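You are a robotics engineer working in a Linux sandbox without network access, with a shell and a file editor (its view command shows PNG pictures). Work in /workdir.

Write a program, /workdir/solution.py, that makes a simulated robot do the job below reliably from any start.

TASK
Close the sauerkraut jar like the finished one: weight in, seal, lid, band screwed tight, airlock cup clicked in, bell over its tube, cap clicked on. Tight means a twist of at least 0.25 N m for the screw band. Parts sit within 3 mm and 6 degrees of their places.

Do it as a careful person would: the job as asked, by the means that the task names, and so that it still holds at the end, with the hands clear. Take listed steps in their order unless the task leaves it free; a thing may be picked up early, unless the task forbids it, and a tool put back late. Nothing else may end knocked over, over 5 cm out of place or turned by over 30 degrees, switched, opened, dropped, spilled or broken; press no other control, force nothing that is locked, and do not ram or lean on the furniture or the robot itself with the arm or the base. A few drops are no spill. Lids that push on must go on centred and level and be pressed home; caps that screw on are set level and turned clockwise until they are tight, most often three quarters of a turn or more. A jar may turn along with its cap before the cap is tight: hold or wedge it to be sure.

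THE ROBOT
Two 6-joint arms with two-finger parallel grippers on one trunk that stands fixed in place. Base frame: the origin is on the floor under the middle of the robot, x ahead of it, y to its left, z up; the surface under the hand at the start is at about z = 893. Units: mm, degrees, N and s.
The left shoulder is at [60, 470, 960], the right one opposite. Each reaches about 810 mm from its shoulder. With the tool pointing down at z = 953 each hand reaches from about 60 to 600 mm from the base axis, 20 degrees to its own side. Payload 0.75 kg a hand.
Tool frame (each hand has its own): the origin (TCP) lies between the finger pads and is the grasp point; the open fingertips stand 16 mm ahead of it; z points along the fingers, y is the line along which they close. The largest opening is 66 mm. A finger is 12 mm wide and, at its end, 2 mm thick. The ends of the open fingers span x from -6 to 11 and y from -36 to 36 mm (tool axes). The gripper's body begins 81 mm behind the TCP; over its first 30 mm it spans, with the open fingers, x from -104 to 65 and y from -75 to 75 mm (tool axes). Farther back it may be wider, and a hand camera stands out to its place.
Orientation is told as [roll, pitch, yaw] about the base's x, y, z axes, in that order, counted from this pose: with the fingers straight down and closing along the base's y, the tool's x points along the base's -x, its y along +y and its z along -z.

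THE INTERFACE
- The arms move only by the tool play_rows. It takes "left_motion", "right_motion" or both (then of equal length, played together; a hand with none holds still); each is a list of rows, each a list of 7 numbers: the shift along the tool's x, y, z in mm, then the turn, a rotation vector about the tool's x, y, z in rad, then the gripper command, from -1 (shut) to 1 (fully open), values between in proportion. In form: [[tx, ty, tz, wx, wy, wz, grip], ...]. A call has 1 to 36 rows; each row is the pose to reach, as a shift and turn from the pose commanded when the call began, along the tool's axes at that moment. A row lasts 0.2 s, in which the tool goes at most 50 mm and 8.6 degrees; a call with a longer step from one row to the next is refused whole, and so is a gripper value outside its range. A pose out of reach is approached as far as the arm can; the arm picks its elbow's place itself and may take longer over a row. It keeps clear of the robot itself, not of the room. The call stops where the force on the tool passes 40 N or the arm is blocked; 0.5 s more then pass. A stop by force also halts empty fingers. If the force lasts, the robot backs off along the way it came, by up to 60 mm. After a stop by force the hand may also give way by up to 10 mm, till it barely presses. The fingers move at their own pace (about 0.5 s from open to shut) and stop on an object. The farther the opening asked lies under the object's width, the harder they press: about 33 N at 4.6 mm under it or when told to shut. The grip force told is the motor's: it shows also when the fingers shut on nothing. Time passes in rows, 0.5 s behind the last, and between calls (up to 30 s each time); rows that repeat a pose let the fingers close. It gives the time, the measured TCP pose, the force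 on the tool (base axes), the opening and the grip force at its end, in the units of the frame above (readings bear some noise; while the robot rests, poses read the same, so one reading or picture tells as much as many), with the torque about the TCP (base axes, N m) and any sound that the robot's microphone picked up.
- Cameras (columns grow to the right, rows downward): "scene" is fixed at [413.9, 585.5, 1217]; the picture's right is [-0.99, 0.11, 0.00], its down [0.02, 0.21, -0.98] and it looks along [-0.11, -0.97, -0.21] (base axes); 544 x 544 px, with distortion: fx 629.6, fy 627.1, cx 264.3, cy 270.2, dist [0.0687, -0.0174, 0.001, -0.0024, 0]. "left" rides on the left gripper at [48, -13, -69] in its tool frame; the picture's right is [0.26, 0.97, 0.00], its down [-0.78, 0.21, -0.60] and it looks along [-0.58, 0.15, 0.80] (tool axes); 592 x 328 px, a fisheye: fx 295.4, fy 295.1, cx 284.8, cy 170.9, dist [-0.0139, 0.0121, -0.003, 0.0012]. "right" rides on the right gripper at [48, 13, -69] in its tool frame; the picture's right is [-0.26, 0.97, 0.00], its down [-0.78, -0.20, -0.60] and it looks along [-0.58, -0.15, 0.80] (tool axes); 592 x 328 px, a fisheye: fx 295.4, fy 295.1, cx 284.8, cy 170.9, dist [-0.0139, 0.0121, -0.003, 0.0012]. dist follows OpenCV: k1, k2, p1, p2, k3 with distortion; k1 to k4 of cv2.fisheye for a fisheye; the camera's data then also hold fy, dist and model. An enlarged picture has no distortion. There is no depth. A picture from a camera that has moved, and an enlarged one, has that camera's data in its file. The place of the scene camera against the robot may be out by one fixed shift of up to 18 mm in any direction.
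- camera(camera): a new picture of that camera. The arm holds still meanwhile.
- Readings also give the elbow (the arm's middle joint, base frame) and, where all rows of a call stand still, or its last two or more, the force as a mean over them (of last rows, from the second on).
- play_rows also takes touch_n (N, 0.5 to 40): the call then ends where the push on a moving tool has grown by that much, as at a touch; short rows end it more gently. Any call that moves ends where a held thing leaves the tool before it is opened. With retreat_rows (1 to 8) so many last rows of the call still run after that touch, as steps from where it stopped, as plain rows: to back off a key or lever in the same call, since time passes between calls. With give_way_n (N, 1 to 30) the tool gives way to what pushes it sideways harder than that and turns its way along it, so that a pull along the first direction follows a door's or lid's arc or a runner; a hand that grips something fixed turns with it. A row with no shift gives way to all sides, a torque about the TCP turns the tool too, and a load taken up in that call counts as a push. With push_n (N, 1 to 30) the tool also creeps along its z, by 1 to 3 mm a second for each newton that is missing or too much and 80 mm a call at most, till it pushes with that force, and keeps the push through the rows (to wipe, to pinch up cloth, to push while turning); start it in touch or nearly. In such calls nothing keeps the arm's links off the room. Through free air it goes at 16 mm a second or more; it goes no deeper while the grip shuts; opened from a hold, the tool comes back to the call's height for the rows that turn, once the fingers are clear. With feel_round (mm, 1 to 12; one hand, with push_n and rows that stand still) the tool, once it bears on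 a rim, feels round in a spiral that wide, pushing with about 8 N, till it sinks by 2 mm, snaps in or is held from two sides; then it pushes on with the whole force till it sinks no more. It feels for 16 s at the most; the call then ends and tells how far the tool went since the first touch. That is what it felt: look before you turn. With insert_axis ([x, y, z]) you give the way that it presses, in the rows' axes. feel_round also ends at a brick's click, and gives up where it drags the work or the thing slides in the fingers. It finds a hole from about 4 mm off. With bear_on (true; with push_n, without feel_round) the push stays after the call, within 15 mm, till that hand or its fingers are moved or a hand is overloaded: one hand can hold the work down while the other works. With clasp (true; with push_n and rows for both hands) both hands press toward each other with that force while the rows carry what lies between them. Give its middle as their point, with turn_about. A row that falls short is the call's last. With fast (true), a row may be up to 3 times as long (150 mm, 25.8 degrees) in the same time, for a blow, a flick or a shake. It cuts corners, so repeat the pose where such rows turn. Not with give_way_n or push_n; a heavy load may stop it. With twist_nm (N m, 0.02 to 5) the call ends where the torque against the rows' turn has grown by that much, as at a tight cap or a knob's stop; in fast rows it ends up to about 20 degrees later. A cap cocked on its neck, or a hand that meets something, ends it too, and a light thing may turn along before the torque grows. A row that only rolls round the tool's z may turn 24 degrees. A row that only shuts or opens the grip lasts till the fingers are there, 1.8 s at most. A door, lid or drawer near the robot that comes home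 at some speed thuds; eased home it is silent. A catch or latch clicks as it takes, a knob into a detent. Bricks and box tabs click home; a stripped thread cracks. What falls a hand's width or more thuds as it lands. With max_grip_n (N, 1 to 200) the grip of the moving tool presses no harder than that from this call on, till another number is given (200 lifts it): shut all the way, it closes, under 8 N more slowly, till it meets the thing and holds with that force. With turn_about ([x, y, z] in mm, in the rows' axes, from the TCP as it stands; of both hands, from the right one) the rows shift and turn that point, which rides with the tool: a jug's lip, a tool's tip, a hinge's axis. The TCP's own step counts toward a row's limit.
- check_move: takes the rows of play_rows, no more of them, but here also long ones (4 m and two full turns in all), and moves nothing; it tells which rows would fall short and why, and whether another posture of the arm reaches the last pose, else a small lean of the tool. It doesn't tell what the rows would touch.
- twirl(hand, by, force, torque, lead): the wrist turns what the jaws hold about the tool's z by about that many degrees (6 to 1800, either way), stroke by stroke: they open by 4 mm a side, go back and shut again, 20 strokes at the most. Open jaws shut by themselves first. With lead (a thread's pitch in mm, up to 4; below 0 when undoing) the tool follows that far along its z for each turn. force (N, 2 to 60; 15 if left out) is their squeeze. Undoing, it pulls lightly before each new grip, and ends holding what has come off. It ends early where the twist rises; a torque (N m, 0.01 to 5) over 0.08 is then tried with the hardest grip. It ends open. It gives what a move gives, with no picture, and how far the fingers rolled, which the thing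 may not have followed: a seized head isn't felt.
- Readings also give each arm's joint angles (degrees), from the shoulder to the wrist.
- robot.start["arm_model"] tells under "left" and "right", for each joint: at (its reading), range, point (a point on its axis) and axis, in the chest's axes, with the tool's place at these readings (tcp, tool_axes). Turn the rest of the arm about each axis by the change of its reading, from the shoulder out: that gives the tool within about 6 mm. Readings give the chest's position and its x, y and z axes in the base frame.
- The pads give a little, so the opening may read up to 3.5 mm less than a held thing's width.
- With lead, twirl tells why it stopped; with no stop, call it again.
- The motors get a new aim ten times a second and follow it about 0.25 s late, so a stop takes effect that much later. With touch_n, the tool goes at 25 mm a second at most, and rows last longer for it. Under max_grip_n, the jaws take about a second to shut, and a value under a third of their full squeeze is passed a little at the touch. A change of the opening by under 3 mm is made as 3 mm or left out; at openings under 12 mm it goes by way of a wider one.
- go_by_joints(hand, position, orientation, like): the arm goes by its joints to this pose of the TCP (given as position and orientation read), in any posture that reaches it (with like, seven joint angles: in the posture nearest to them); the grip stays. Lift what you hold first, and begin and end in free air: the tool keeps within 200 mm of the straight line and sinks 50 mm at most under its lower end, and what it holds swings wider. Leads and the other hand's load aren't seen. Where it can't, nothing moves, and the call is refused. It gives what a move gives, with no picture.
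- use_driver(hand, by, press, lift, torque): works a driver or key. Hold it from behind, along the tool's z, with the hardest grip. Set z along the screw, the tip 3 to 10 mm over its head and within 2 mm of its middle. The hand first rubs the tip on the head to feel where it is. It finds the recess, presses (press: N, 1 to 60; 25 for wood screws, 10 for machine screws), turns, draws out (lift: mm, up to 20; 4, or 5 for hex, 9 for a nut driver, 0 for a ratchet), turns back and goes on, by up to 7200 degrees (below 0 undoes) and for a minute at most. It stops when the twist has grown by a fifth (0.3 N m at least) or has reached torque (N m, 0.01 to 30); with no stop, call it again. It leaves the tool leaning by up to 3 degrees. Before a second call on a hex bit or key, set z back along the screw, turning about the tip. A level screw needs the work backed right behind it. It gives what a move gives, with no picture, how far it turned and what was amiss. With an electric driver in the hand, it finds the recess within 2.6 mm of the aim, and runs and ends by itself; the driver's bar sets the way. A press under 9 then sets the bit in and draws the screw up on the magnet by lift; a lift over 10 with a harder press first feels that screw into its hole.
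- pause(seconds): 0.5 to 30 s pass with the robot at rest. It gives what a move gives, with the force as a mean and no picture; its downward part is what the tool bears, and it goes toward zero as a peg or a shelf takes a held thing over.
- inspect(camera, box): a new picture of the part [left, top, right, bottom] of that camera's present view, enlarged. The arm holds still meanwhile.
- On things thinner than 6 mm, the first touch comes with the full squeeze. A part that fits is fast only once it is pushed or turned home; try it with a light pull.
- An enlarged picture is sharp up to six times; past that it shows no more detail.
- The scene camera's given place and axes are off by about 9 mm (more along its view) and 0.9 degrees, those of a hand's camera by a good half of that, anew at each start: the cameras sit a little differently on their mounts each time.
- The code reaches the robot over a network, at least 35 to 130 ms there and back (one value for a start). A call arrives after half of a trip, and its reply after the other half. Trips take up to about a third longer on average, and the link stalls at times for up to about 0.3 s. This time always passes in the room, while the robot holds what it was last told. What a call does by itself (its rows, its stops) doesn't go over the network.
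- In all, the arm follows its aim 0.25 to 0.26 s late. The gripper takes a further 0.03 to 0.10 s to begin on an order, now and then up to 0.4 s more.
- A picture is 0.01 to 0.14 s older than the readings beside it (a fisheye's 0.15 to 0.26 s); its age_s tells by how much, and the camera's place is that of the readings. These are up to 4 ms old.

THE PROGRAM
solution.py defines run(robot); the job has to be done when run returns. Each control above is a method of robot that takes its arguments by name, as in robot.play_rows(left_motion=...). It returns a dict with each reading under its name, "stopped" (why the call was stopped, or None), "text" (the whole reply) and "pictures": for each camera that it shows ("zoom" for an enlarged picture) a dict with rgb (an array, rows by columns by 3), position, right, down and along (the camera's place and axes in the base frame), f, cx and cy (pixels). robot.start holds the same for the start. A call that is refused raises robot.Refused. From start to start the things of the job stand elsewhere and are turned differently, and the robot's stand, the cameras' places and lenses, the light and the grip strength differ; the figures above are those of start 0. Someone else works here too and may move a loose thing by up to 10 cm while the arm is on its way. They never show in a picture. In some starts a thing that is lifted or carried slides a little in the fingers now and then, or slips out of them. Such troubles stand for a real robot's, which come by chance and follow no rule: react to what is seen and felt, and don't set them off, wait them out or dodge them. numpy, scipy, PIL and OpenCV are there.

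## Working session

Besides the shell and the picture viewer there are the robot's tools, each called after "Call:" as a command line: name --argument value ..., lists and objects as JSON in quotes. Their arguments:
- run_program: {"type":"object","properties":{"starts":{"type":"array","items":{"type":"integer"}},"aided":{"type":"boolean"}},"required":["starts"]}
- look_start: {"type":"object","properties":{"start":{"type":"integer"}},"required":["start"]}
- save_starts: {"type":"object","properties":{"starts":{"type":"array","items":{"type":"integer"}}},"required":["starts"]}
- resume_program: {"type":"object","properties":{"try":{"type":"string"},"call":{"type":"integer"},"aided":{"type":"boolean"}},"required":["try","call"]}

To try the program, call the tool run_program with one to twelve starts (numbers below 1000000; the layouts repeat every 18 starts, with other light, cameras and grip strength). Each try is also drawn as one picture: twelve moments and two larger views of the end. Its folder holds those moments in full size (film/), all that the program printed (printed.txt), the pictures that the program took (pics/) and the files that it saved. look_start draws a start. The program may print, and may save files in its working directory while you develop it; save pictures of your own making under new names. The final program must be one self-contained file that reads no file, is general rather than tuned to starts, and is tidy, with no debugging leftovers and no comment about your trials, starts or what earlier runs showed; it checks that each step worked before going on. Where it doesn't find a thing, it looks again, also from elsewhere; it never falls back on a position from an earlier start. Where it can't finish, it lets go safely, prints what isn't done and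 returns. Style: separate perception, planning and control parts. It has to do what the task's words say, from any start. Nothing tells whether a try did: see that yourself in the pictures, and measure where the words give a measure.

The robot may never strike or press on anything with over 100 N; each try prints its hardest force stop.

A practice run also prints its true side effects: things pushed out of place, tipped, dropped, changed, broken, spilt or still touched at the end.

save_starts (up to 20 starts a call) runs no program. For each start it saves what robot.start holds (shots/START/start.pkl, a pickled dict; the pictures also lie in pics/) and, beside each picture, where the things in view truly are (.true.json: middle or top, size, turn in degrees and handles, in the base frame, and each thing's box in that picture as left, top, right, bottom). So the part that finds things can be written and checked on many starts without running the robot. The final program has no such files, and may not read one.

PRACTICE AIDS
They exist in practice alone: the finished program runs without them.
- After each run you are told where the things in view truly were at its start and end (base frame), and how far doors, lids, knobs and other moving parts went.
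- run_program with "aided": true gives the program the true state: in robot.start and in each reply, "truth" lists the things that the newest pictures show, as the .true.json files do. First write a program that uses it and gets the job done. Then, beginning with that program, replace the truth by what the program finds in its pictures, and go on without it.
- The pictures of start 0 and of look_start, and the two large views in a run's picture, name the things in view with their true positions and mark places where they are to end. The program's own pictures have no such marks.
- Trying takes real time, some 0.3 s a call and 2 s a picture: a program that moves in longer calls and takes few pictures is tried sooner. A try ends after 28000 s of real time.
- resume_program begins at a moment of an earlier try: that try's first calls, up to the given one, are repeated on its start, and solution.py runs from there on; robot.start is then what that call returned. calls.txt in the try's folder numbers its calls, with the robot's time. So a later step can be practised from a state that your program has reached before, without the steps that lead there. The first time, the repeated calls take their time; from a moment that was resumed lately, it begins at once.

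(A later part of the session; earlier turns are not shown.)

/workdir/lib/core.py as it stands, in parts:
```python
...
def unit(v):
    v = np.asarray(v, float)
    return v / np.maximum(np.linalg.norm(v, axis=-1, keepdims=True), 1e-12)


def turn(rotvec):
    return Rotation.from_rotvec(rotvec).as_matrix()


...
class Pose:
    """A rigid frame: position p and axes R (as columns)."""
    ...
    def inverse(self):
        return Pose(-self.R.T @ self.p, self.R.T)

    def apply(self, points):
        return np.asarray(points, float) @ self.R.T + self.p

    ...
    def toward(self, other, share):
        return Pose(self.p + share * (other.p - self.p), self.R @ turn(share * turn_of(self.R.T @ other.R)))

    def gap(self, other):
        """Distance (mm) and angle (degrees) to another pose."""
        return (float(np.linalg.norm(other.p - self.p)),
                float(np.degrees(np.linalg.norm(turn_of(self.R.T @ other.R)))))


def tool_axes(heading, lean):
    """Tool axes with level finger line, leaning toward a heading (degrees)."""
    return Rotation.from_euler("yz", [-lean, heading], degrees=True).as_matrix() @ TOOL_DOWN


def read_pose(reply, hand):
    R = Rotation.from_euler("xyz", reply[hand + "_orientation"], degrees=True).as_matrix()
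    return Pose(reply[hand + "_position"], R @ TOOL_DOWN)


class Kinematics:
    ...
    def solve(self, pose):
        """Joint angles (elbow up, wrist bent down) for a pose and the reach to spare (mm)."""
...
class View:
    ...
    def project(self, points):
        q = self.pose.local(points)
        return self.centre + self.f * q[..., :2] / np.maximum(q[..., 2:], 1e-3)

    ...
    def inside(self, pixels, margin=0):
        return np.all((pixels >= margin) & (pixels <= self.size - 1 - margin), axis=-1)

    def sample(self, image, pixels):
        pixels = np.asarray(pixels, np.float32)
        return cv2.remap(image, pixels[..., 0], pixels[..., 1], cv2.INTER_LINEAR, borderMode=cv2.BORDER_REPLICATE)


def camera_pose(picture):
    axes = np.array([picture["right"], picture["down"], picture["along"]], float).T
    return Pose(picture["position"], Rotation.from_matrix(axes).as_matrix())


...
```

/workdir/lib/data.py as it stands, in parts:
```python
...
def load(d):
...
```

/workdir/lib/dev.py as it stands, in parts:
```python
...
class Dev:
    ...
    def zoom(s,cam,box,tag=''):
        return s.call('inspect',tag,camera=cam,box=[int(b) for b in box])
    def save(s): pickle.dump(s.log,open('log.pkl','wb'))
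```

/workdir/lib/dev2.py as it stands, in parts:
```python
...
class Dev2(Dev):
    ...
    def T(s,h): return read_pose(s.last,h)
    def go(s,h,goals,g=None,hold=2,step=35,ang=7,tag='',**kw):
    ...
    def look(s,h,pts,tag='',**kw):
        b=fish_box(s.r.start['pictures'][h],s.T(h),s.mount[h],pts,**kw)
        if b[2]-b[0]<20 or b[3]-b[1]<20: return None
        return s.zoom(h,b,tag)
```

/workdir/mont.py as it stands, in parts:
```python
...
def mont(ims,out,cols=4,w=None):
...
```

```bash
cd /workdir; cat mont.py; cat > t.py <<'E'
import sys; sys.path.insert(0,'lib')
from data import *
ims=[]
for s in (0,4,14):
    for o in load(f'runs/007_start{s}'):
        if o['name'].startswith('fingers'):
            print(s,o['hand'],o['name'],o['last'][o['hand']+'_grip_width'],round(o['pic']['f']),o['last'][o['hand']+'_position'])
            if s==4: ims.append(o['view'].rgb[...,::-1])
for i,m in enumerate(ims): cv2.imwrite(f'v/f{i}.png',m)
print(len(ims))
E
python3 t.py; python3 mont.py v/m.png 4 390 v/f[0-7].png
```

```text
import sys,cv2,numpy as np
def mont(ims,out,cols=4,w=None):
    ims=[cv2.imread(f) if isinstance(f,str) else f for f in ims]
    if w: ims=[cv2.resize(i,(w,int(i.shape[0]*w/i.shape[1])),interpolation=cv2.INTER_AREA if w<i.shape[1] else cv2.INTER_CUBIC) for i in ims]
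    H=max(i.shape[0] for i in ims); W=max(i.shape[1] for i in ims)
    n=len(ims); rows=(n+cols-1)//cols
    M=np.zeros((rows*H,min(cols,n)*W,3),np.uint8)
    for k,i in enumerate(ims):
        M[k//cols*H:k//cols*H+i.shape[0],k%cols*W:k%cols*W+i.shape[1]]=i
    cv2.imwrite(out,M)
if __name__=='__main__':
    import os
    fs=sys.argv[4:]
    ims=[]
    for f in fs:
        i=cv2.imread(f); cv2.putText(i,os.path.basename(f)[:-4],(4,16),0,0.55,(255,0,255),2); ims.append(i)
    mont(ims,sys.argv[1],int(sys.argv[2]),int(sys.argv[3]) or None)
0 left fingers 66.0 614 [336.0, -27.6, 967.0]
0 left fingerswide 66.0 262 [336.0, -27.6, 967.0]
0 left fingers 50.0 614 [336.0, -28.0, 966.5]
0 left fingerswide 50.0 262 [336.0, -28.0, 966.5]
0 left fingers 33.0 614 [336.0, -27.7, 966.2]
0 left fingerswide 33.0 262 [336.0, -27.7, 966.2]
0 left fingers 16.0 614 [336.0, -27.6, 965.8]
0 left fingerswide 16.0 262 [336.0, -27.6, 965.8]
0 right fingers 66.0 614 [323.2, -42.5, 968.5]
0 right fingerswide 66.0 262 [323.2, -42.5, 968.5]
0 right fingers 50.0 614 [323.5, -42.6, 968.2]
0 right fingerswide 50.0 262 [323.5, -42.6, 968.2]
0 right fingers 33.0 614 [323.9, -42.7, 968.0]
0 right fingerswide 33.0 262 [323.9, -42.7, 968.0]
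0 right fingers 17.0 614 [323.3, -42.8, 967.2]
0 right fingerswide 17.0 262 [323.3, -42.8, 967.2]
4 left fingers 66.0 614 [308.0, 78.7, 981.2]
4 left fingerswide 66.0 262 [308.0, 78.7, 981.2]
4 left fingers 49.9 614 [307.5, 78.2, 979.0]
4 left fingerswide 49.9 262 [307.5, 78.2, 979.0]
4 left fingers 33.0 614 [306.7, 78.3, 978.5]
4 left fingerswide 33.0 262 [306.7, 78.3, 978.5]
4 left fingers 16.1 614 [307.0, 77.9, 978.6]
4 left fingerswide 16.1 262 [307.0, 77.9, 978.6]
4 right fingers 66.0 614 [327.3, 46.5, 959.5]
4 right fingerswide 66.0 262 [327.3, 46.5, 959.5]
4 right fingers 49.9 614 [327.1, 46.5, 959.4]
4 right fingerswide 49.9 262 [327.1, 46.5, 959.4]
4 right fingers 33.0 614 [327.0, 46.5, 959.2]
4 right fingerswide 33.0 262 [327.0, 46.5, 959.2]
4 right fingers 16.9 614 [326.8, 46.5, 958.9]
4 right fingerswide 16.9 262 [326.8, 46.5, 958.9]
14 left fingers 65.9 614 [327.5, 8.8, 965.4]
14 left fingerswide 65.9 262 [327.5, 8.8, 965.4]
14 left fingers 50.0 614 [327.4, 9.1, 965.0]
14 left fingerswide 50.0 262 [327.4, 9.1, 965.0]
14 left fingers 33.0 614 [326.8, 8.8, 964.6]
14 left fingerswide 33.0 262 [326.8, 8.8, 964.6]
14 left fingers 17.0 614 [326.9, 8.4, 964.6]
14 left fingerswide 17.0 262 [326.9, 8.4, 964.6]
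14 right fingers 65.9 614 [338.4, -8.6, 982.4]
14 right fingerswide 65.9 262 [338.4, -8.6, 982.4]
14 right fingers 50.0 614 [338.6, -8.1, 981.5]
14 right fingerswide 50.0 262 [338.6, -8.1, 981.5]
14 right fingers 33.0 614 [338.6, -8.1, 981.0]
14 right fingerswide 33.0 262 [338.6, -8.1, 981.0]
14 right fingers 17.0 614 [338.4, -8.2, 980.5]
14 right fingerswide 17.0 262 [338.4, -8.2, 980.5]
16
```

View /workdir/v/m.png

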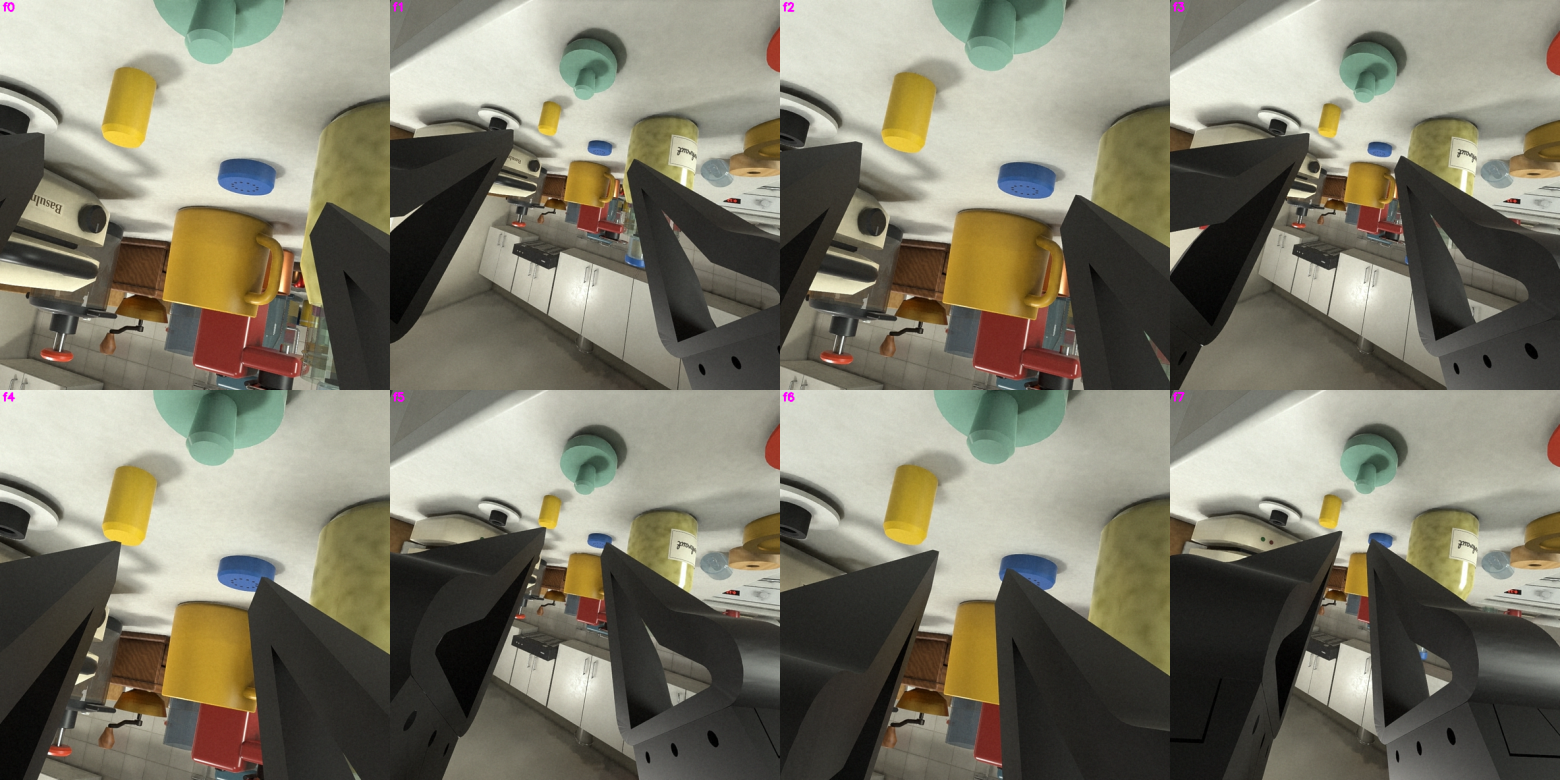

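```bash
cd /workdir; cat > solution.py <<'E'
import sys; sys.path.insert(0,'/workdir/lib')
from dev2 import *
BOX=[[0,0,328,328],[132,0,460,328],[264,0,592,328]]
def run(robot):
    D=Dev2(robot)
    def wide(h,t):
        for k,b in enumerate(BOX): D.zoom(h,b,f'{h}|{t}{k}')
    D.zoom('scene',[0,0,544,544],'scene|s')
    for h in ('left','right'):
        for g in (1,0.2,-0.5):
            D.go(h,D.cmd[h],g=g,hold=5)
            D.look(h,D.T(h).apply([[x,y*(22+16.5*g+10),z] for x,z in((12,16),(-12,5)) for y in(-1,1)]),f'{h}|fingers')
        D.go(h,D.cmd[h],g=1,hold=5); wide(h,'A')
    for h,s in (('left',1),('right',-1)):
        D.go(h,Pose([240,300*s,1160],tool_axes(-20*s,0))); wide(h,'B')
    for h,s in (('left',1),('right',-1)):
        def fl(p,lean,roll):
            hd=np.degrees(np.arctan2(p[1]-470*s,p[0]-60)); return Pose(p,tool_axes(hd,lean)@turn([0,0,np.radians(roll)]))
        D.go(h,[fl([380,200*s,1160],20,80*s),fl([470,130*s,1150],30,160*s)]); wide(h,'C')
        D.go(h,[fl([560,50*s,1160],55,160*s)]); wide(h,'D')
        D.go(h,[fl([380,200*s,1160],20,80*s),Pose([230,400*s,1150],tool_axes(-20*s,0))])
    D.save()
E
```

```text
(no output)
```

Call:
run_program --starts '[6,2]' --aided true

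```text
start 6: the program ran to its end; ended at 53 s after 47 calls; force stops 0; side effects: none; picture: runs/009_start6/film.png
truly, at the start (base frame, mm): sauerkraut jar middle [457.0, -93.0, 955.0], turned -146.0 degrees; pickle weight middle [366.0, -14.0, 906.0], turned -95.0 degrees; jar seal middle [487.0, -275.0, 898.0], turned -126.0 degrees; airlock lid middle [349.0, -204.0, 904.0], turned -128.0 degrees; airlock bell middle [384.0, -320.0, 908.0], turned 141.0 degrees; screw band middle [671.0, -5.0, 902.0], turned -95.0 degrees; airlock cup middle [439.0, 18.0, 910.0], turned -171.0 degrees; dust cap middle [503.0, -178.0, 899.0], turned -180.0 degrees; waffle iron lid middle [470.0, -448.0, 982.0], turned to -0.0 degrees (shut 0.0, open 100.0); waffle iron dial middle [528.0, -362.0, 929.0], turned to 0.0 degrees (shut 0.0, open 90.0); waffle iron middle [470.0, -465.0, 929.0], turned -180.0 degrees; finished kraut jar middle [620.0, -130.0, 992.0], turned -135.0 degrees; airlock stand middle [532.0, 10.0, 903.0], turned -180.0 degrees; batter jug middle [634.0, -259.0, 943.0], turned 110.0 degrees
truly, at the end (base frame, mm): sauerkraut jar middle [457.0, -93.0, 955.0], turned -146.0 degrees; pickle weight middle [366.0, -14.0, 906.0], turned -95.0 degrees; jar seal middle [487.0, -275.0, 898.0], turned -126.0 degrees; airlock lid middle [349.0, -204.0, 904.0], turned -128.0 degrees; airlock bell middle [384.0, -320.0, 908.0], turned 141.0 degrees; screw band middle [671.0, -5.0, 902.0], turned -95.0 degrees; airlock cup middle [439.0, 18.0, 910.0], turned -171.0 degrees; dust cap middle [503.0, -178.0, 899.0], turned -180.0 degrees; waffle iron lid middle [470.0, -448.0, 982.0], turned to -0.0 degrees (shut 0.0, open 100.0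); waffle iron middle [470.0, -465.0, 929.0], turned -180.0 degrees; waffle iron dial middle [528.0, -362.0, 929.0], turned to 0.0 degrees (shut 0.0, open 90.0)
truly, parts that move: waffle iron lid turns from 0 (shut) to 100 (open) degrees: -0 at the start, -0 to -0 on the way, -0 at the end; waffle iron dial turns from 0 (shut) to 90 (open) degrees: 0 at the start, 0 to 0 on the way, 0 at the end; top baking drawer slides from 0 (shut) to 392 (open) mm: 0 at the start, 0 to 0 on the way, 0 at the end

start 2: the program ran to its end; ended at 51 s after 47 calls; force stops 0; side effects: none; picture: runs/009_start2/film.png
truly, at the start (base frame, mm): sauerkraut jar middle [474.0, 123.0, 955.0], turned -103.0 degrees; pickle weight middle [414.0, 32.0, 906.0], turned 76.0 degrees; jar seal middle [445.0, -48.0, 898.0], turned -55.0 degrees; airlock lid middle [629.0, -13.0, 904.0], turned 102.0 degrees; airlock bell middle [347.0, 107.0, 908.0], turned 0.0 degrees; screw band middle [370.0, 182.0, 902.0], turned -134.0 degrees; airlock cup middle [578.0, 337.0, 910.0], turned -103.0 degrees; dust cap middle [499.0, 21.0, 899.0], turned -137.0 degrees; airlock stand middle [440.0, 242.0, 903.0], turned -135.0 degrees; finished kraut jar middle [601.0, 205.0, 992.0], turned -90.0 degrees
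truly, at the end (base frame, mm): sauerkraut jar middle [474.0, 123.0, 955.0], turned -103.0 degrees; pickle weight middle [414.0, 32.0, 906.0], turned 76.0 degrees; jar seal middle [445.0, -48.0, 898.0], turned -55.0 degrees; airlock lid middle [629.0, -13.0, 904.0], turned 102.0 degrees; airlock bell middle [347.0, 107.0, 908.0], turned 0.0 degrees; screw band middle [370.0, 182.0, 902.0], turned -134.0 degrees; airlock cup middle [578.0, 337.0, 910.0], turned -103.0 degrees; dust cap middle [499.0, 21.0, 899.0], turned -137.0 degrees; airlock stand middle [440.0, 242.0, 903.0], turned -135.0 degrees
truly, parts that move: waffle iron dial turns from 0 (shut) to 90 (open) degrees: 0 at the start, 0 to 0 on the way, 0 at the end; waffle iron lid turns from 0 (shut) to 100 (open) degrees: -0 at the start, -0 to -0 on the way, -0 at the end; top baking drawer slides from 0 (shut) to 392 (open) mm: 0 at the start, 0 to 0 on the way, 0 at the end; vacuum pump knob slides from 0 (shut) to 26 (open) mm: -0 at the start, -0 to -0 on the way, -0 at the end; vacuum canister lid turns from 0 (shut) to 102 (open) degrees: -0 at the start, -0 to -0 on the way, -0 at the end
```

```bash
cd /workdir; cat > t.py <<'E'
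import sys; sys.path.insert(0,'lib')
from data import *
ims=[]
for o in load(sys.argv[1]):
    if o['name'][0] in 'ABCD':
        im=o['view'].rgb[...,::-1].copy(); cv2.putText(im,o['hand'][0]+o['name'],(4,36),0,1.3,(255,0,255),3); ims.append(im)
mont(ims,'v/m.png',6,300)
E
python3 t.py runs/009_start6
```

```text
(no output)
```

View /workdir/v/m.png

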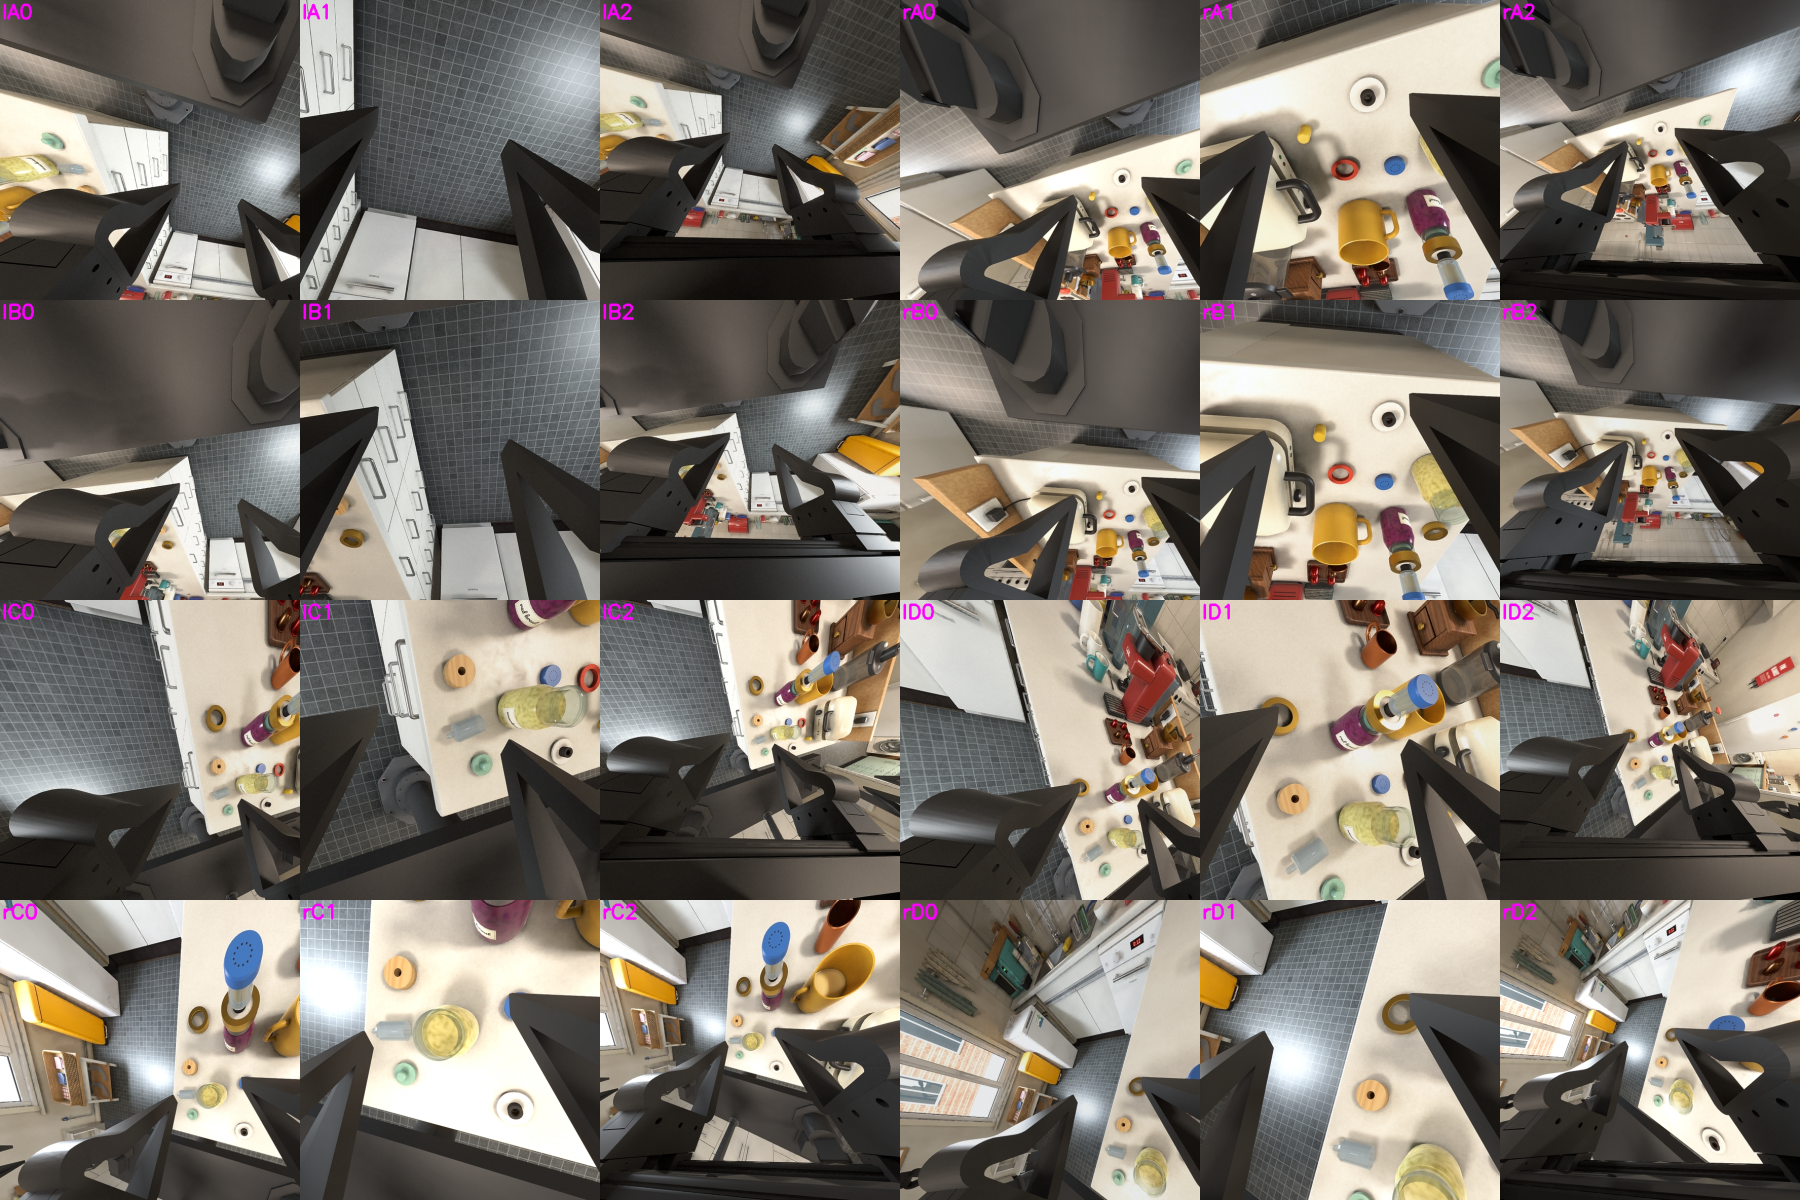

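```bash
cd /workdir; cat > t.py <<'E'
import sys; sys.path.insert(0,'lib')
from data import *
ims=[]
for o in load('runs/009_start6')+load('runs/009_start2'):
    if o['name']=='fingers' and o['hand']=='right':
        v=o['view']; w=o['last']['right_grip_width']; T=read_pose(o['last'],'right')
        im=v.rgb[...,::-1].copy()
        for s in(1,-1):
            P=np.array([(18,17,-20),(5.3,2,16),(5.3,0,16),(-4.5,0,15.5),(-18,2.5,-20)])
            px=v.project(T.apply((P+(0,w/2,0))*(1,s,1)))
            cv2.polylines(im,[px.astype(np.int32)],False,(0,255,0),1)
        ims.append(im); print(w,v.f)
mont(ims,'v/m.png',3,500)
E
python3 t.py
```

```text
66.0 501.0
40.0 671.9
17.1 954.7
66.0 504.8
40.0 678.5
17.0 959.5
```

View /workdir/v/m.png

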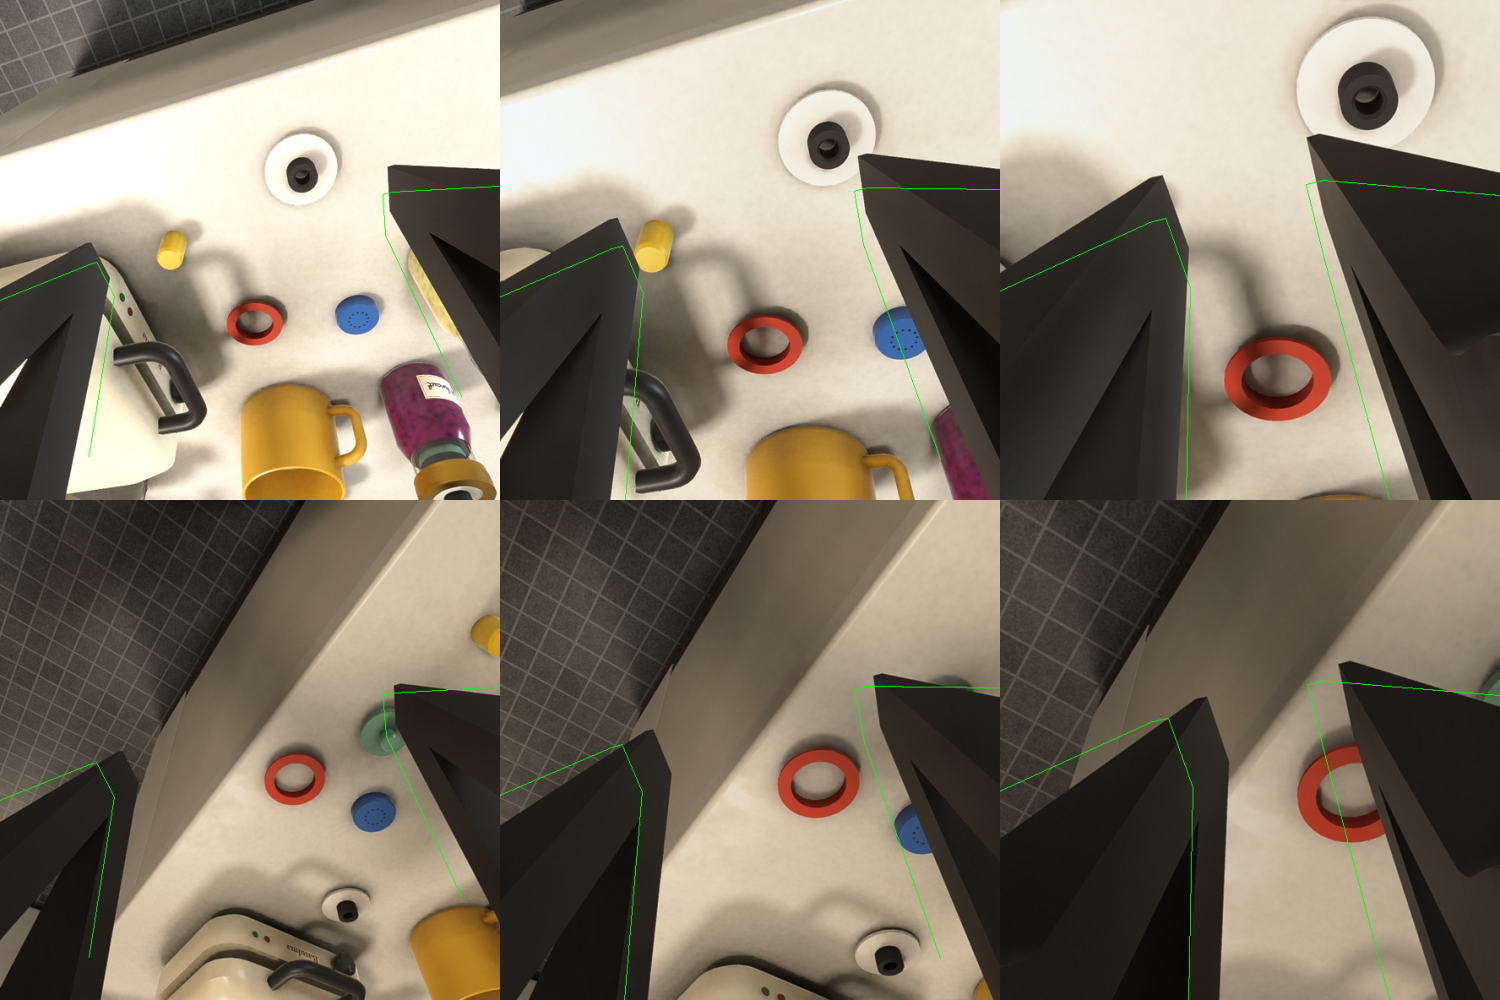

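```bash
cd /workdir; cat > t.py <<'E'
import sys; sys.path.insert(0,'lib')
from data import *
from vis import *
from scipy.optimize import least_squares
G={}
for d in ['007_start0','007_start4','007_start14','009_start6','009_start2']:
    for o in load('runs/'+d):
        if o['name']=='fingers':
            h=o['hand']; T=read_pose(o['last'],h); v=o['view']
            M=read_pose(o['start'],h).inverse()@camera_pose(o['start']['pictures'][h])
            v.pose=M; v.w=o['last'][h+'_grip_width']; v.M=M
            G.setdefault((d,h),[]).append(v)
P=np.array([(14,15,-12),(5.3,2,16),(5.3,0,16),(-4.5,0,15.5),(-16,2.5,-15)],float)
N=[14,1,5,14]
def pts(P,w):
    a=np.concatenate([P[i]+(P[i+1]-P[i])*((np.arange(n)+.5)/n)[:,None] for i,n in enumerate(N)]); t=np.repeat(np.diff(P,axis=0),N,0)
    return np.r_[a+(0,w/2,0),(a+(0,w/2,0))*(1,-1,1)],np.r_[t,t*(1,-1,1)]
def proj(v,m,P):
    v.pose=Pose(v.M.p+m[:3],turn(m[3:])@v.M.R); X,t=pts(P,v.w); px=v.project(X); al=unit(v.project(X+.01*t)-px)
    n=np.c_[-al[:,1],al[:,0]]; n[len(n)//2:]*=-1
    return px,n
def step(v,px,n,off):
    g=np.log(v.smooth.max(2)+20) if not hasattr(v,'g') else v.g; v.g=g
    L=px[:,None]+off[None,:,None]*n[:,None]
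    return v.sample(g,L),v.inside(L,1)
ms={}
for k,V in G.items():
    best=(-9,0)
    for d in np.mgrid[-12:13:1.5,-12:13:1.5,-12:13:3].reshape(3,-1).T:
        s=0
        for v in V:
            px,n=proj(v,np.r_[d,0,0,0],P); g,ok=step(v,px,n,np.array([-8,8.])); s+=np.mean(np.clip(g[:,1]-g[:,0],-.6,.6)*ok.all(1))
        if s>best[0]: best=(s,d)
    ms[k]=np.r_[best[1],0,0,0]; print(k,best)
K=list(G)
for reach in (12,8,5,3,3):
    E={}
    for k in K:
        for i,v in enumerate(G[k]):
            px,n=proj(v,ms[k],P); off=np.arange(-reach-2,reach+3.); g,ok=step(v,px,n,off); c=(g[:,2:]-g[:,:-2])
            j=np.argmax(c[:,1:-1],1)+1; r=np.arange(len(j)); b,h,a=c[r,j-1],c[r,j],c[r,j+1]
            o=off[1:-1][j]+np.clip(.5*(b-a)/np.minimum(b-2*h+a,-1e-6),-1,1)
            E[k,i]=(px+o[:,None]*n,(h>.15)&ok.all(1))
    def res(x):
        Q=x[:15].reshape(5,3); R=[(Q[2]-(5.3,0,16))*[30,0,30],(Q[:,2]-P[:,2])[[0,4]]*30,(Q-P).ravel()*.5]
        for a,k in enumerate(K):
            m=x[15+6*a:21+6*a]; R.append(m/np.array([5,5,5,.01,.01,.01])*3)
            for i,v in enumerate(G[k]):
                px,n=proj(v,m,Q); e,ok=E[k,i]; d=np.sum((e-px)*n,1)*ok; R.append(np.sign(d)*np.sqrt(np.log1p((d/(reach/3))**2))*(reach/3))
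        return np.concatenate(R)
    s=least_squares(res,np.r_[P.ravel(),np.concatenate([ms[k] for k in K])],x_scale='jac',max_nfev=8); P=s.x[:15].reshape(5,3)
    ms={k:s.x[15+6*a:21+6*a] for a,k in enumerate(K)}; print(reach,np.sqrt(np.mean(s.fun**2)))
print(P.round(2))
for k in K: print(k,ms[k][:3].round(1),np.degrees(ms[k][3:]).round(2),[round(E[k,i][1].mean(),2) for i in range(len(G[k]))])
E
time python3 t.py
```

```text
('007_start0', 'left') (np.float32(1.8522556), array([0. , 1.5, 3. ]))
('007_start0', 'right') (np.float32(1.6813673), array([-3., -6.,  0.]))
('007_start4', 'left') (np.float32(1.7029791), array([-4.5,  3. ,  3. ]))
('007_start4', 'right') (np.float32(1.6971991), array([-1.5,  4.5, -3. ]))
('007_start14', 'left') (np.float32(1.6219985), array([-1.5, -1.5,  0. ]))
('007_start14', 'right') (np.float32(1.6810533), array([-12.,   0.,   3.]))
('009_start6', 'left') (np.float32(1.1796112), array([ 1.5, -3. , -3. ]))
('009_start6', 'right') (np.float32(1.320714), array([-4.5, -1.5,  0. ]))
('009_start2', 'left') (np.float32(0.9817624), array([-12. ,  -4.5,   3. ]))
('009_start2', 'right') (np.float32(1.3454354), array([ 1.5, -4.5, -3. ]))
12 1.2795809578939876
8 0.7663884172601722
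5 0.5459429129557285
3 0.4286558235156856
3 0.4303998172158202
[[ 11.03  14.19 -12.  ]
 [  5.17   1.06  17.39]
 [  5.32  -0.04  16.01]
 [ -4.34  -0.13  15.78]
 [-15.42   3.   -15.  ]]
('007_start0', 'left') [-1.   0.9  0.4] [-0.23  0.53  0.09] [np.float64(0.74), np.float64(0.91), np.float64(0.99), np.float64(1.0)]
('007_start0', 'right') [-4.2 -5.9  1.7] [ 0.11 -0.21  0.25] [np.float64(0.63), np.float64(0.85), np.float64(0.97), np.float64(0.97)]
('007_start4', 'left') [-3.6  2.6  0.9] [-0.28 -0.38  0.31] [np.float64(0.62), np.float64(0.85), np.float64(0.93), np.float64(0.88)]
('007_start4', 'right') [-0.7  4.8 -6.2] [ 0.04 -0.32 -0.29] [np.float64(0.81), np.float64(0.9), np.float64(0.93), np.float64(0.97)]
('007_start14', 'left') [-2.8 -1.5  0.1] [ 0.23  0.22 -0.15] [np.float64(0.75), np.float64(0.85), np.float64(0.85), np.float64(0.85)]
('007_start14', 'right') [-11.4   0.4   0.7] [-0.18 -0.09  0.17] [np.float64(0.71), np.float64(0.85), np.float64(0.91), np.float64(1.0)]
('009_start6', 'left') [ 1.5 -3.4 -5.2] [ 0.38 -0.28 -0.15] [np.float64(0.84), np.float64(0.9), np.float64(0.94)]
('009_start6', 'right') [-5.6 -1.6  0.1] [-0.37  0.01  0.25] [np.float64(0.9), np.float64(0.84), np.float64(0.96)]
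('009_start2', 'left') [-11.3  -4.9  -0.7] [ 0.27 -0.14  0.21] [np.float64(0.79), np.float64(0.75), np.float64(0.81)]
('009_start2', 'right') [ 2.1 -2.5 -6.4] [ 0.7  -0.21  0.32] [np.float64(0.96), np.float64(0.96), np.float64(0.96)]
real	0m30.754s
user	0m32.430s
sys	0m0.478s
```

```bash
cd /workdir
cat > solution.py <<'E'
import sys; sys.path.insert(0,'/workdir/lib')
from dev2 import *
def run(robot):
    D=Dev2(robot); rng=np.random.default_rng(1); out=[]
    D.go('right',Pose([230,-400,1150],tool_axes(20,0)))
    h='left'; K=D.K[h]
    for P in (Pose([430,120,1130],tool_axes(-45,35)),Pose([330,200,1030],tool_axes(-30,10))):
        D.go(h,P,hold=0); Q=P
        for k in range(36):
            s=[1.5,3,8,15][rng.integers(4)]
            Q=Pose(Q.p+(P.p-Q.p)*.3*(s>5)+rng.normal(size=3)*s*.6,turn(rng.normal(size=3)*s*.002)@Q.toward(P,.3*(s>5)).R)
            hold=[0,0,2][rng.integers(3)]
            r=D.go(h,Q,hold=hold,step=10)
            out.append((r['time_s'],hold,K.solve(Q)[0],K.solve(D.T(h))[0],np.array(r[h+'_joint angles'])[K.joints],r[h+'_contact_force']))
    pickle.dump(out,open('lag.pkl','wb'))
E
```

```text
(no output)
```

Call:
run_program --starts '[23]' --aided true

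```text
start 23: the program ran to its end; ended at 74 s after 75 calls; force stops 0; side effects: none; picture: runs/010_start23/film.png
truly, at the start (base frame, mm): sauerkraut jar middle [460.0, 11.0, 955.0], turned -116.0 degrees; pickle weight middle [306.0, 134.0, 906.0], turned 66.0 degrees; jar seal middle [334.0, 40.0, 898.0], turned 30.0 degrees; airlock lid middle [360.0, -45.0, 904.0], turned 174.0 degrees; airlock bell middle [473.0, -174.0, 908.0], turned 69.0 degrees; screw band middle [439.0, 126.0, 902.0], turned -35.0 degrees; airlock cup middle [613.0, 98.0, 910.0], turned -17.0 degrees; dust cap middle [439.0, -88.0, 899.0], turned 178.0 degrees; waffle iron lid middle [470.0, -348.0, 982.0], turned to -0.0 degrees (shut 0.0, open 100.0); airlock stand middle [532.0, 110.0, 903.0], turned -180.0 degrees; waffle iron dial middle [528.0, -262.0, 929.0], turned to 0.0 degrees (shut 0.0, open 90.0); waffle iron middle [470.0, -365.0, 929.0], turned -180.0 degrees; finished kraut jar middle [620.0, -30.0, 992.0], turned -135.0 degrees; batter jug middle [634.0, -159.0, 943.0], turned 110.0 degrees
truly, at the end (base frame, mm): sauerkraut jar middle [460.0, 11.0, 955.0], turned -116.0 degrees; pickle weight middle [306.0, 134.0, 906.0], turned 66.0 degrees; jar seal middle [334.0, 40.0, 898.0], turned 30.0 degrees; airlock lid middle [360.0, -45.0, 904.0], turned 174.0 degrees; airlock bell middle [473.0, -174.0, 908.0], turned 69.0 degrees; screw band middle [439.0, 126.0, 902.0], turned -35.0 degrees; airlock cup middle [613.0, 98.0, 910.0], turned -17.0 degrees; dust cap middle [439.0, -88.0, 899.0], turned 178.0 degrees; airlock stand middle [532.0, 110.0, 903.0], turned -180.0 degrees; waffle iron lid middle [470.0, -348.0, 982.0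], turned to -0.0 degrees (shut 0.0, open 100.0); waffle iron middle [470.0, -365.0, 929.0], turned -180.0 degrees; finished kraut jar middle [620.0, -30.0, 992.0], turned -135.0 degrees; waffle iron dial middle [528.0, -262.0, 929.0], turned to 0.0 degrees (shut 0.0, open 90.0); top baking drawer middle [540.0, -44.0, 743.0], slid to 0.0 (shut 0.0, open 392.0)
truly, parts that move: waffle iron lid turns from 0 (shut) to 100 (open) degrees: -0 at the start, -0 to -0 on the way, -0 at the end; waffle iron dial turns from 0 (shut) to 90 (open) degrees: 0 at the start, 0 to 0 on the way, 0 at the end; top baking drawer slides from 0 (shut) to 392 (open) mm: 0 at the start, 0 to 0 on the way, 0 at the end
```

```bash
cd /workdir; cat > t.py <<'E'
import pickle,numpy as np
np.set_printoptions(precision=2,suppress=True,linewidth=170)
O=pickle.load(open('runs/010_start23/lag.pkl','rb'))
for a,b in list(zip(O,O[1:]))[:35]:
    print('%.1f'%(b[0]-a[0]),'push',b[2]-a[3],'moved',b[3]-a[3],'lag',b[2]-b[3])
E
python3 t.py
```

```text
0.8 push [-0.08 -0.14 -0.33 -0.41  0.04 -0.15] moved [-0.2  -0.01 -0.02  0.13  0.04 -0.23] lag [ 0.12 -0.13 -0.31 -0.53 -0.    0.07]
0.7 push [ 0.04 -0.14 -0.2  -0.41 -0.23 -0.01] moved [-0.04 -0.01 -0.01  0.09  0.02 -0.15] lag [ 0.07 -0.13 -0.19 -0.5  -0.25  0.14]
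0.8 push [-0.25 -0.3   0.61 -0.03 -1.11 -0.29] moved [-0.1   0.03 -0.05  0.02 -0.09 -0.17] lag [-0.15 -0.34  0.66 -0.05 -1.02 -0.12]
0.9 push [-1.62 -1.01  1.87  1.87 -0.33 -0.75] moved [-1.54 -0.03  1.09  1.92  0.05 -0.67] lag [-0.08 -0.98  0.79 -0.05 -0.38 -0.07]
0.8 push [ 0.4  -0.89  0.71 -0.48 -0.7   0.13] moved [ 0.07 -0.08  0.49 -0.19 -0.52  0.03] lag [ 0.32 -0.81  0.22 -0.29 -0.18  0.1 ]
0.9 push [ 2.32 -2.21  1.69 -3.08 -1.18  3.27] moved [ 1.95 -1.23  1.29 -2.31 -0.68  2.67] lag [ 0.37 -0.97  0.4  -0.77 -0.5   0.6 ]
1.2 push [ 0.3  -0.78  0.01 -0.45 -0.25  0.34] moved [ 0.04 -0.02  0.02 -0.09 -0.01  0.16] lag [ 0.26 -0.76 -0.02 -0.36 -0.24  0.18]
1.2 push [ 0.5   0.68 -1.96  0.28  0.49 -0.85] moved [ 0.33  0.27 -1.26  0.36  0.5  -0.63] lag [ 0.17  0.41 -0.7  -0.08 -0.01 -0.23]
1.1 push [ 0.49  0.45 -0.75 -0.88 -0.23  0.14] moved [ 0.13  0.07 -0.14 -0.16 -0.24 -0.15] lag [ 0.36  0.38 -0.61 -0.72  0.    0.29]
0.8 push [ 0.41  0.55 -1.03 -0.65  0.39  0.3 ] moved [ 0.13  0.14 -0.26 -0.24  0.11  0.14] lag [ 0.29  0.42 -0.77 -0.41  0.27  0.16]
1.1 push [ 0.82 -0.09 -0.94 -1.41 -0.87 -1.81] moved [ 0.55 -0.03 -0.44 -1.05 -0.31 -1.83] lag [ 0.27 -0.05 -0.5  -0.36 -0.56  0.02]
0.8 push [ 0.36  0.44 -1.24 -0.62 -0.08  0.45] moved [ 0.01 -0.03 -0.34  0.02 -0.03  0.02] lag [ 0.35  0.47 -0.9  -0.64 -0.06  0.43]
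0.8 push [-0.49 -0.23 -0.24  1.43 -1.09  0.5 ] moved [-0.61  0.06 -0.2   1.6  -0.85  0.16] lag [ 0.11 -0.29 -0.03 -0.17 -0.24  0.34]
1.1 push [ 0.17 -0.09 -0.47 -0.27  0.06  0.67] moved [-0.04 -0.04  0.1   0.15 -0.15  0.29] lag [ 0.21 -0.05 -0.57 -0.42  0.2   0.38]
1.0 push [ 2.57  0.91 -4.29 -3.    2.73  3.49] moved [ 2.27  0.5  -3.52 -2.25  2.58  3.03] lag [ 0.3   0.41 -0.76 -0.75  0.15  0.45]
1.3 push [-2.56  1.2  -0.77  3.78 -0.03 -4.09] moved [-2.66  0.91 -0.42  4.02 -0.04 -4.29] lag [ 0.1   0.3  -0.35 -0.24  0.01  0.2 ]
0.8 push [-0.03  0.89 -0.88  0.15  0.35 -0.06] moved [-0.05  0.37 -0.05  0.28  0.   -0.09] lag [ 0.02  0.53 -0.83 -0.13  0.35  0.04]
0.8 push [-0.02  0.72 -1.02  0.03  0.37 -0.06] moved [-0.01  0.38 -0.49  0.19  0.32  0.08] lag [-0.01  0.35 -0.53 -0.15  0.05 -0.14]
1.1 push [-0.02  0.35 -0.43  0.09 -0.15 -0.35] moved [ 0.    0.05 -0.01  0.   -0.04 -0.  ] lag [-0.02  0.31 -0.42  0.09 -0.11 -0.35]
0.8 push [-0.11  0.53 -0.72  0.07 -0.02 -0.51] moved [-0.1   0.14 -0.27  0.06  0.14 -0.1 ] lag [-0.01  0.38 -0.45  0.01 -0.15 -0.41]
0.7 push [ 0.56  0.62 -0.93 -0.6  -1.35 -0.9 ] moved [ 0.39  0.42 -0.63 -0.45 -0.61 -0.77] lag [ 0.18  0.2  -0.3  -0.15 -0.74 -0.13]
1.0 push [-0.85  1.58 -0.8   1.17 -3.25  1.9 ] moved [-0.78  1.42 -0.58  1.18 -2.54  1.63] lag [-0.08  0.16 -0.22 -0.01 -0.71  0.27]
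1.0 push [-0.02 -0.36 -0.74 -0.6   3.49  1.13] moved [-0.06 -0.07 -0.46 -0.61  3.46  1.23] lag [ 0.04 -0.29 -0.28  0.01  0.04 -0.11]
0.9 push [-0.59 -1.08  1.04  1.67  0.47 -3.92] moved [-0.53 -0.05  0.83  1.98  0.33 -3.96] lag [-0.06 -1.03  0.21 -0.31  0.14  0.04]
1.2 push [ 1.37 -0.5  -1.17 -3.08  2.24  2.64] moved [ 1.1  -0.04 -0.39 -2.61  1.79  2.24] lag [ 0.27 -0.46 -0.78 -0.47  0.45  0.4 ]
1.4 push [-4.24  0.93  0.26  4.5  -2.27 -6.87] moved [-4.3   0.79 -0.07  4.57 -1.74 -6.6 ] lag [ 0.06  0.14  0.32 -0.07 -0.52 -0.26]
1.3 push [-1.9  -4.74  6.52  5.53 -3.9  -4.42] moved [-1.85 -3.61  6.    5.67 -3.51 -4.45] lag [-0.05 -1.13  0.52 -0.15 -0.39  0.04]
0.8 push [-0.16 -0.88  0.17 -0.07  0.22 -0.14] moved [-0.14  0.   -0.06  0.1   0.19 -0.06] lag [-0.02 -0.88  0.23 -0.17  0.03 -0.08]
0.7 push [ 0.34 -1.04  0.73 -0.97 -0.22  0.04] moved [ 0.02 -0.02  0.36 -0.42  0.09  0.04] lag [ 0.33 -1.01  0.37 -0.54 -0.31  0.  ]
0.8 push [ 0.42 -1.19  0.76 -0.6  -0.69 -0.09] moved [ 0.02 -0.08  0.41 -0.02 -0.3  -0.52] lag [ 0.41 -1.11  0.34 -0.58 -0.39  0.43]
1.2 push [ 0.47 -1.15  0.41 -0.74 -0.39  0.46] moved [ 0.02 -0.03  0.04 -0.01 -0.01  0.02] lag [ 0.46 -1.12  0.37 -0.73 -0.38  0.45]
0.7 push [ 0.62 -1.18  0.47 -0.77 -0.68  0.64] moved [ 0.19 -0.05  0.02 -0.14 -0.12  0.13] lag [ 0.43 -1.14  0.45 -0.63 -0.56  0.51]
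1.2 push [ 0.79 -1.08  0.33 -1.12 -0.77  1.  ] moved [ 0.49 -0.03  0.01 -0.73 -0.21  0.98] lag [ 0.3  -1.05  0.32 -0.39 -0.56  0.02]
0.7 push [ 0.56 -1.38  0.85 -0.91 -1.05  0.53] moved [ 0.04 -0.12  0.04 -0.2  -0.18  0.13] lag [ 0.51 -1.26  0.81 -0.7  -0.88  0.4 ]
1.0 push [ 2.51 -2.72  2.69 -4.61 -0.99  4.37] moved [ 2.22 -1.68  2.31 -4.08 -0.82  3.88] lag [ 0.29 -1.03  0.38 -0.54 -0.17  0.49]
```

```bash
cd /workdir; cat > t.py <<'E'
import sys; sys.path.insert(0,'lib')
from data import *
for o in load('runs/009_start6')[1:12]:
    h=o['hand']; M=read_pose(o['start'],h).inverse()@camera_pose(o['start']['pictures'][h])
    C=read_pose(o['last'],h)@M; p=o['pic']
    print(o['name'],np.round(C.gap(camera_pose(p)),2),p['f'],p['cx'],p['cy'],p['position'],p['along'],p.get('age_s'))
print({k:v for k,v in o['start']['pictures']['left'].items() if k!='rgb'})
st=o['start']; print(st['arm_model']['left']['range']); print(M.p,M.R)
E
python3 t.py
```

```text
fingers [0.1  0.02] 505.4 312.1 353.2 [ 253.5  457.1 1226.8] [ 0.5649  0.1524 -0.8109] 0.235
fingers [0.14 0.04] 679.5 306.7 365.8 [ 253.5  457.1 1226.8] [ 0.5646  0.1523 -0.8111] 0.214
fingers [0.1  0.06] 960.9 300.7 390.7 [ 253.5  457.1 1226.8] [ 0.5644  0.1522 -0.8113] 0.213
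A0 [0.14 0.08] 190.9 409.1 409.1 [ 253.5  457.1 1226.9] [ 0.5641  0.1521 -0.8115] 0.204
A1 [0.14 0.08] 406.4 269.9 312.0 [ 253.5  457.1 1226.9] [ 0.5641  0.1521 -0.8116] 0.234
A2 [0.14 0.08] 138.0 295.8 295.8 [ 253.5  457.1 1226.9] [ 0.5641  0.1521 -0.8116] 0.234
fingers [0.   0.03] 501.0 283.4 353.7 [ 223.5 -215.2 1216.1] [ 0.5682 -0.1582 -0.8076] 0.198
fingers [0.15 0.08] 671.9 289.5 368.9 [ 223.5 -215.2 1216.1] [ 0.5684 -0.158  -0.8075] 0.211
fingers [0.15 0.07] 954.7 294.9 393.5 [ 223.5 -215.1 1216.1] [ 0.5686 -0.1578 -0.8074] 0.19
A0 [0.52 0.04] 190.9 409.1 409.1 [ 223.6 -215.5 1216.5] [ 0.569  -0.16   -0.8066] 0.201
A1 [0.52 0.04] 406.4 269.9 312.0 [ 223.6 -215.5 1216.5] [ 0.569  -0.16   -0.8066] 0.221
{'position': array([ 253.5,  457.1, 1226.7]), 'right': array([-0.2552,  0.9669,  0.004 ]), 'down': array([0.7846, 0.2047, 0.5853]), 'along': array([ 0.5651,  0.1525, -0.8108]), 'f': 295.4, 'cx': 284.8, 'cy': 170.9, 'fy': 295.1, 'dist': array([-0.0139,  0.0121, -0.003 ,  0.0012]), 'model': 'fisheye', 'age_s': 0.219}
[[-175.0, 175.0], [-104.0, 70.0], [0.0, 0.0], [2.0, 178.0], [-175.0, 175.0], [-105.0, 126.0], [-175.0, 175.0]]
[ 47.50089287  12.77983779 -69.02051088] [[-2.55225254e-01 -7.76495993e-01 -5.76119816e-01]
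 [ 9.66881600e-01 -2.04843291e-01 -1.52247163e-01]
 [ 2.05033148e-04 -5.95896970e-01  8.03060869e-01]]
```

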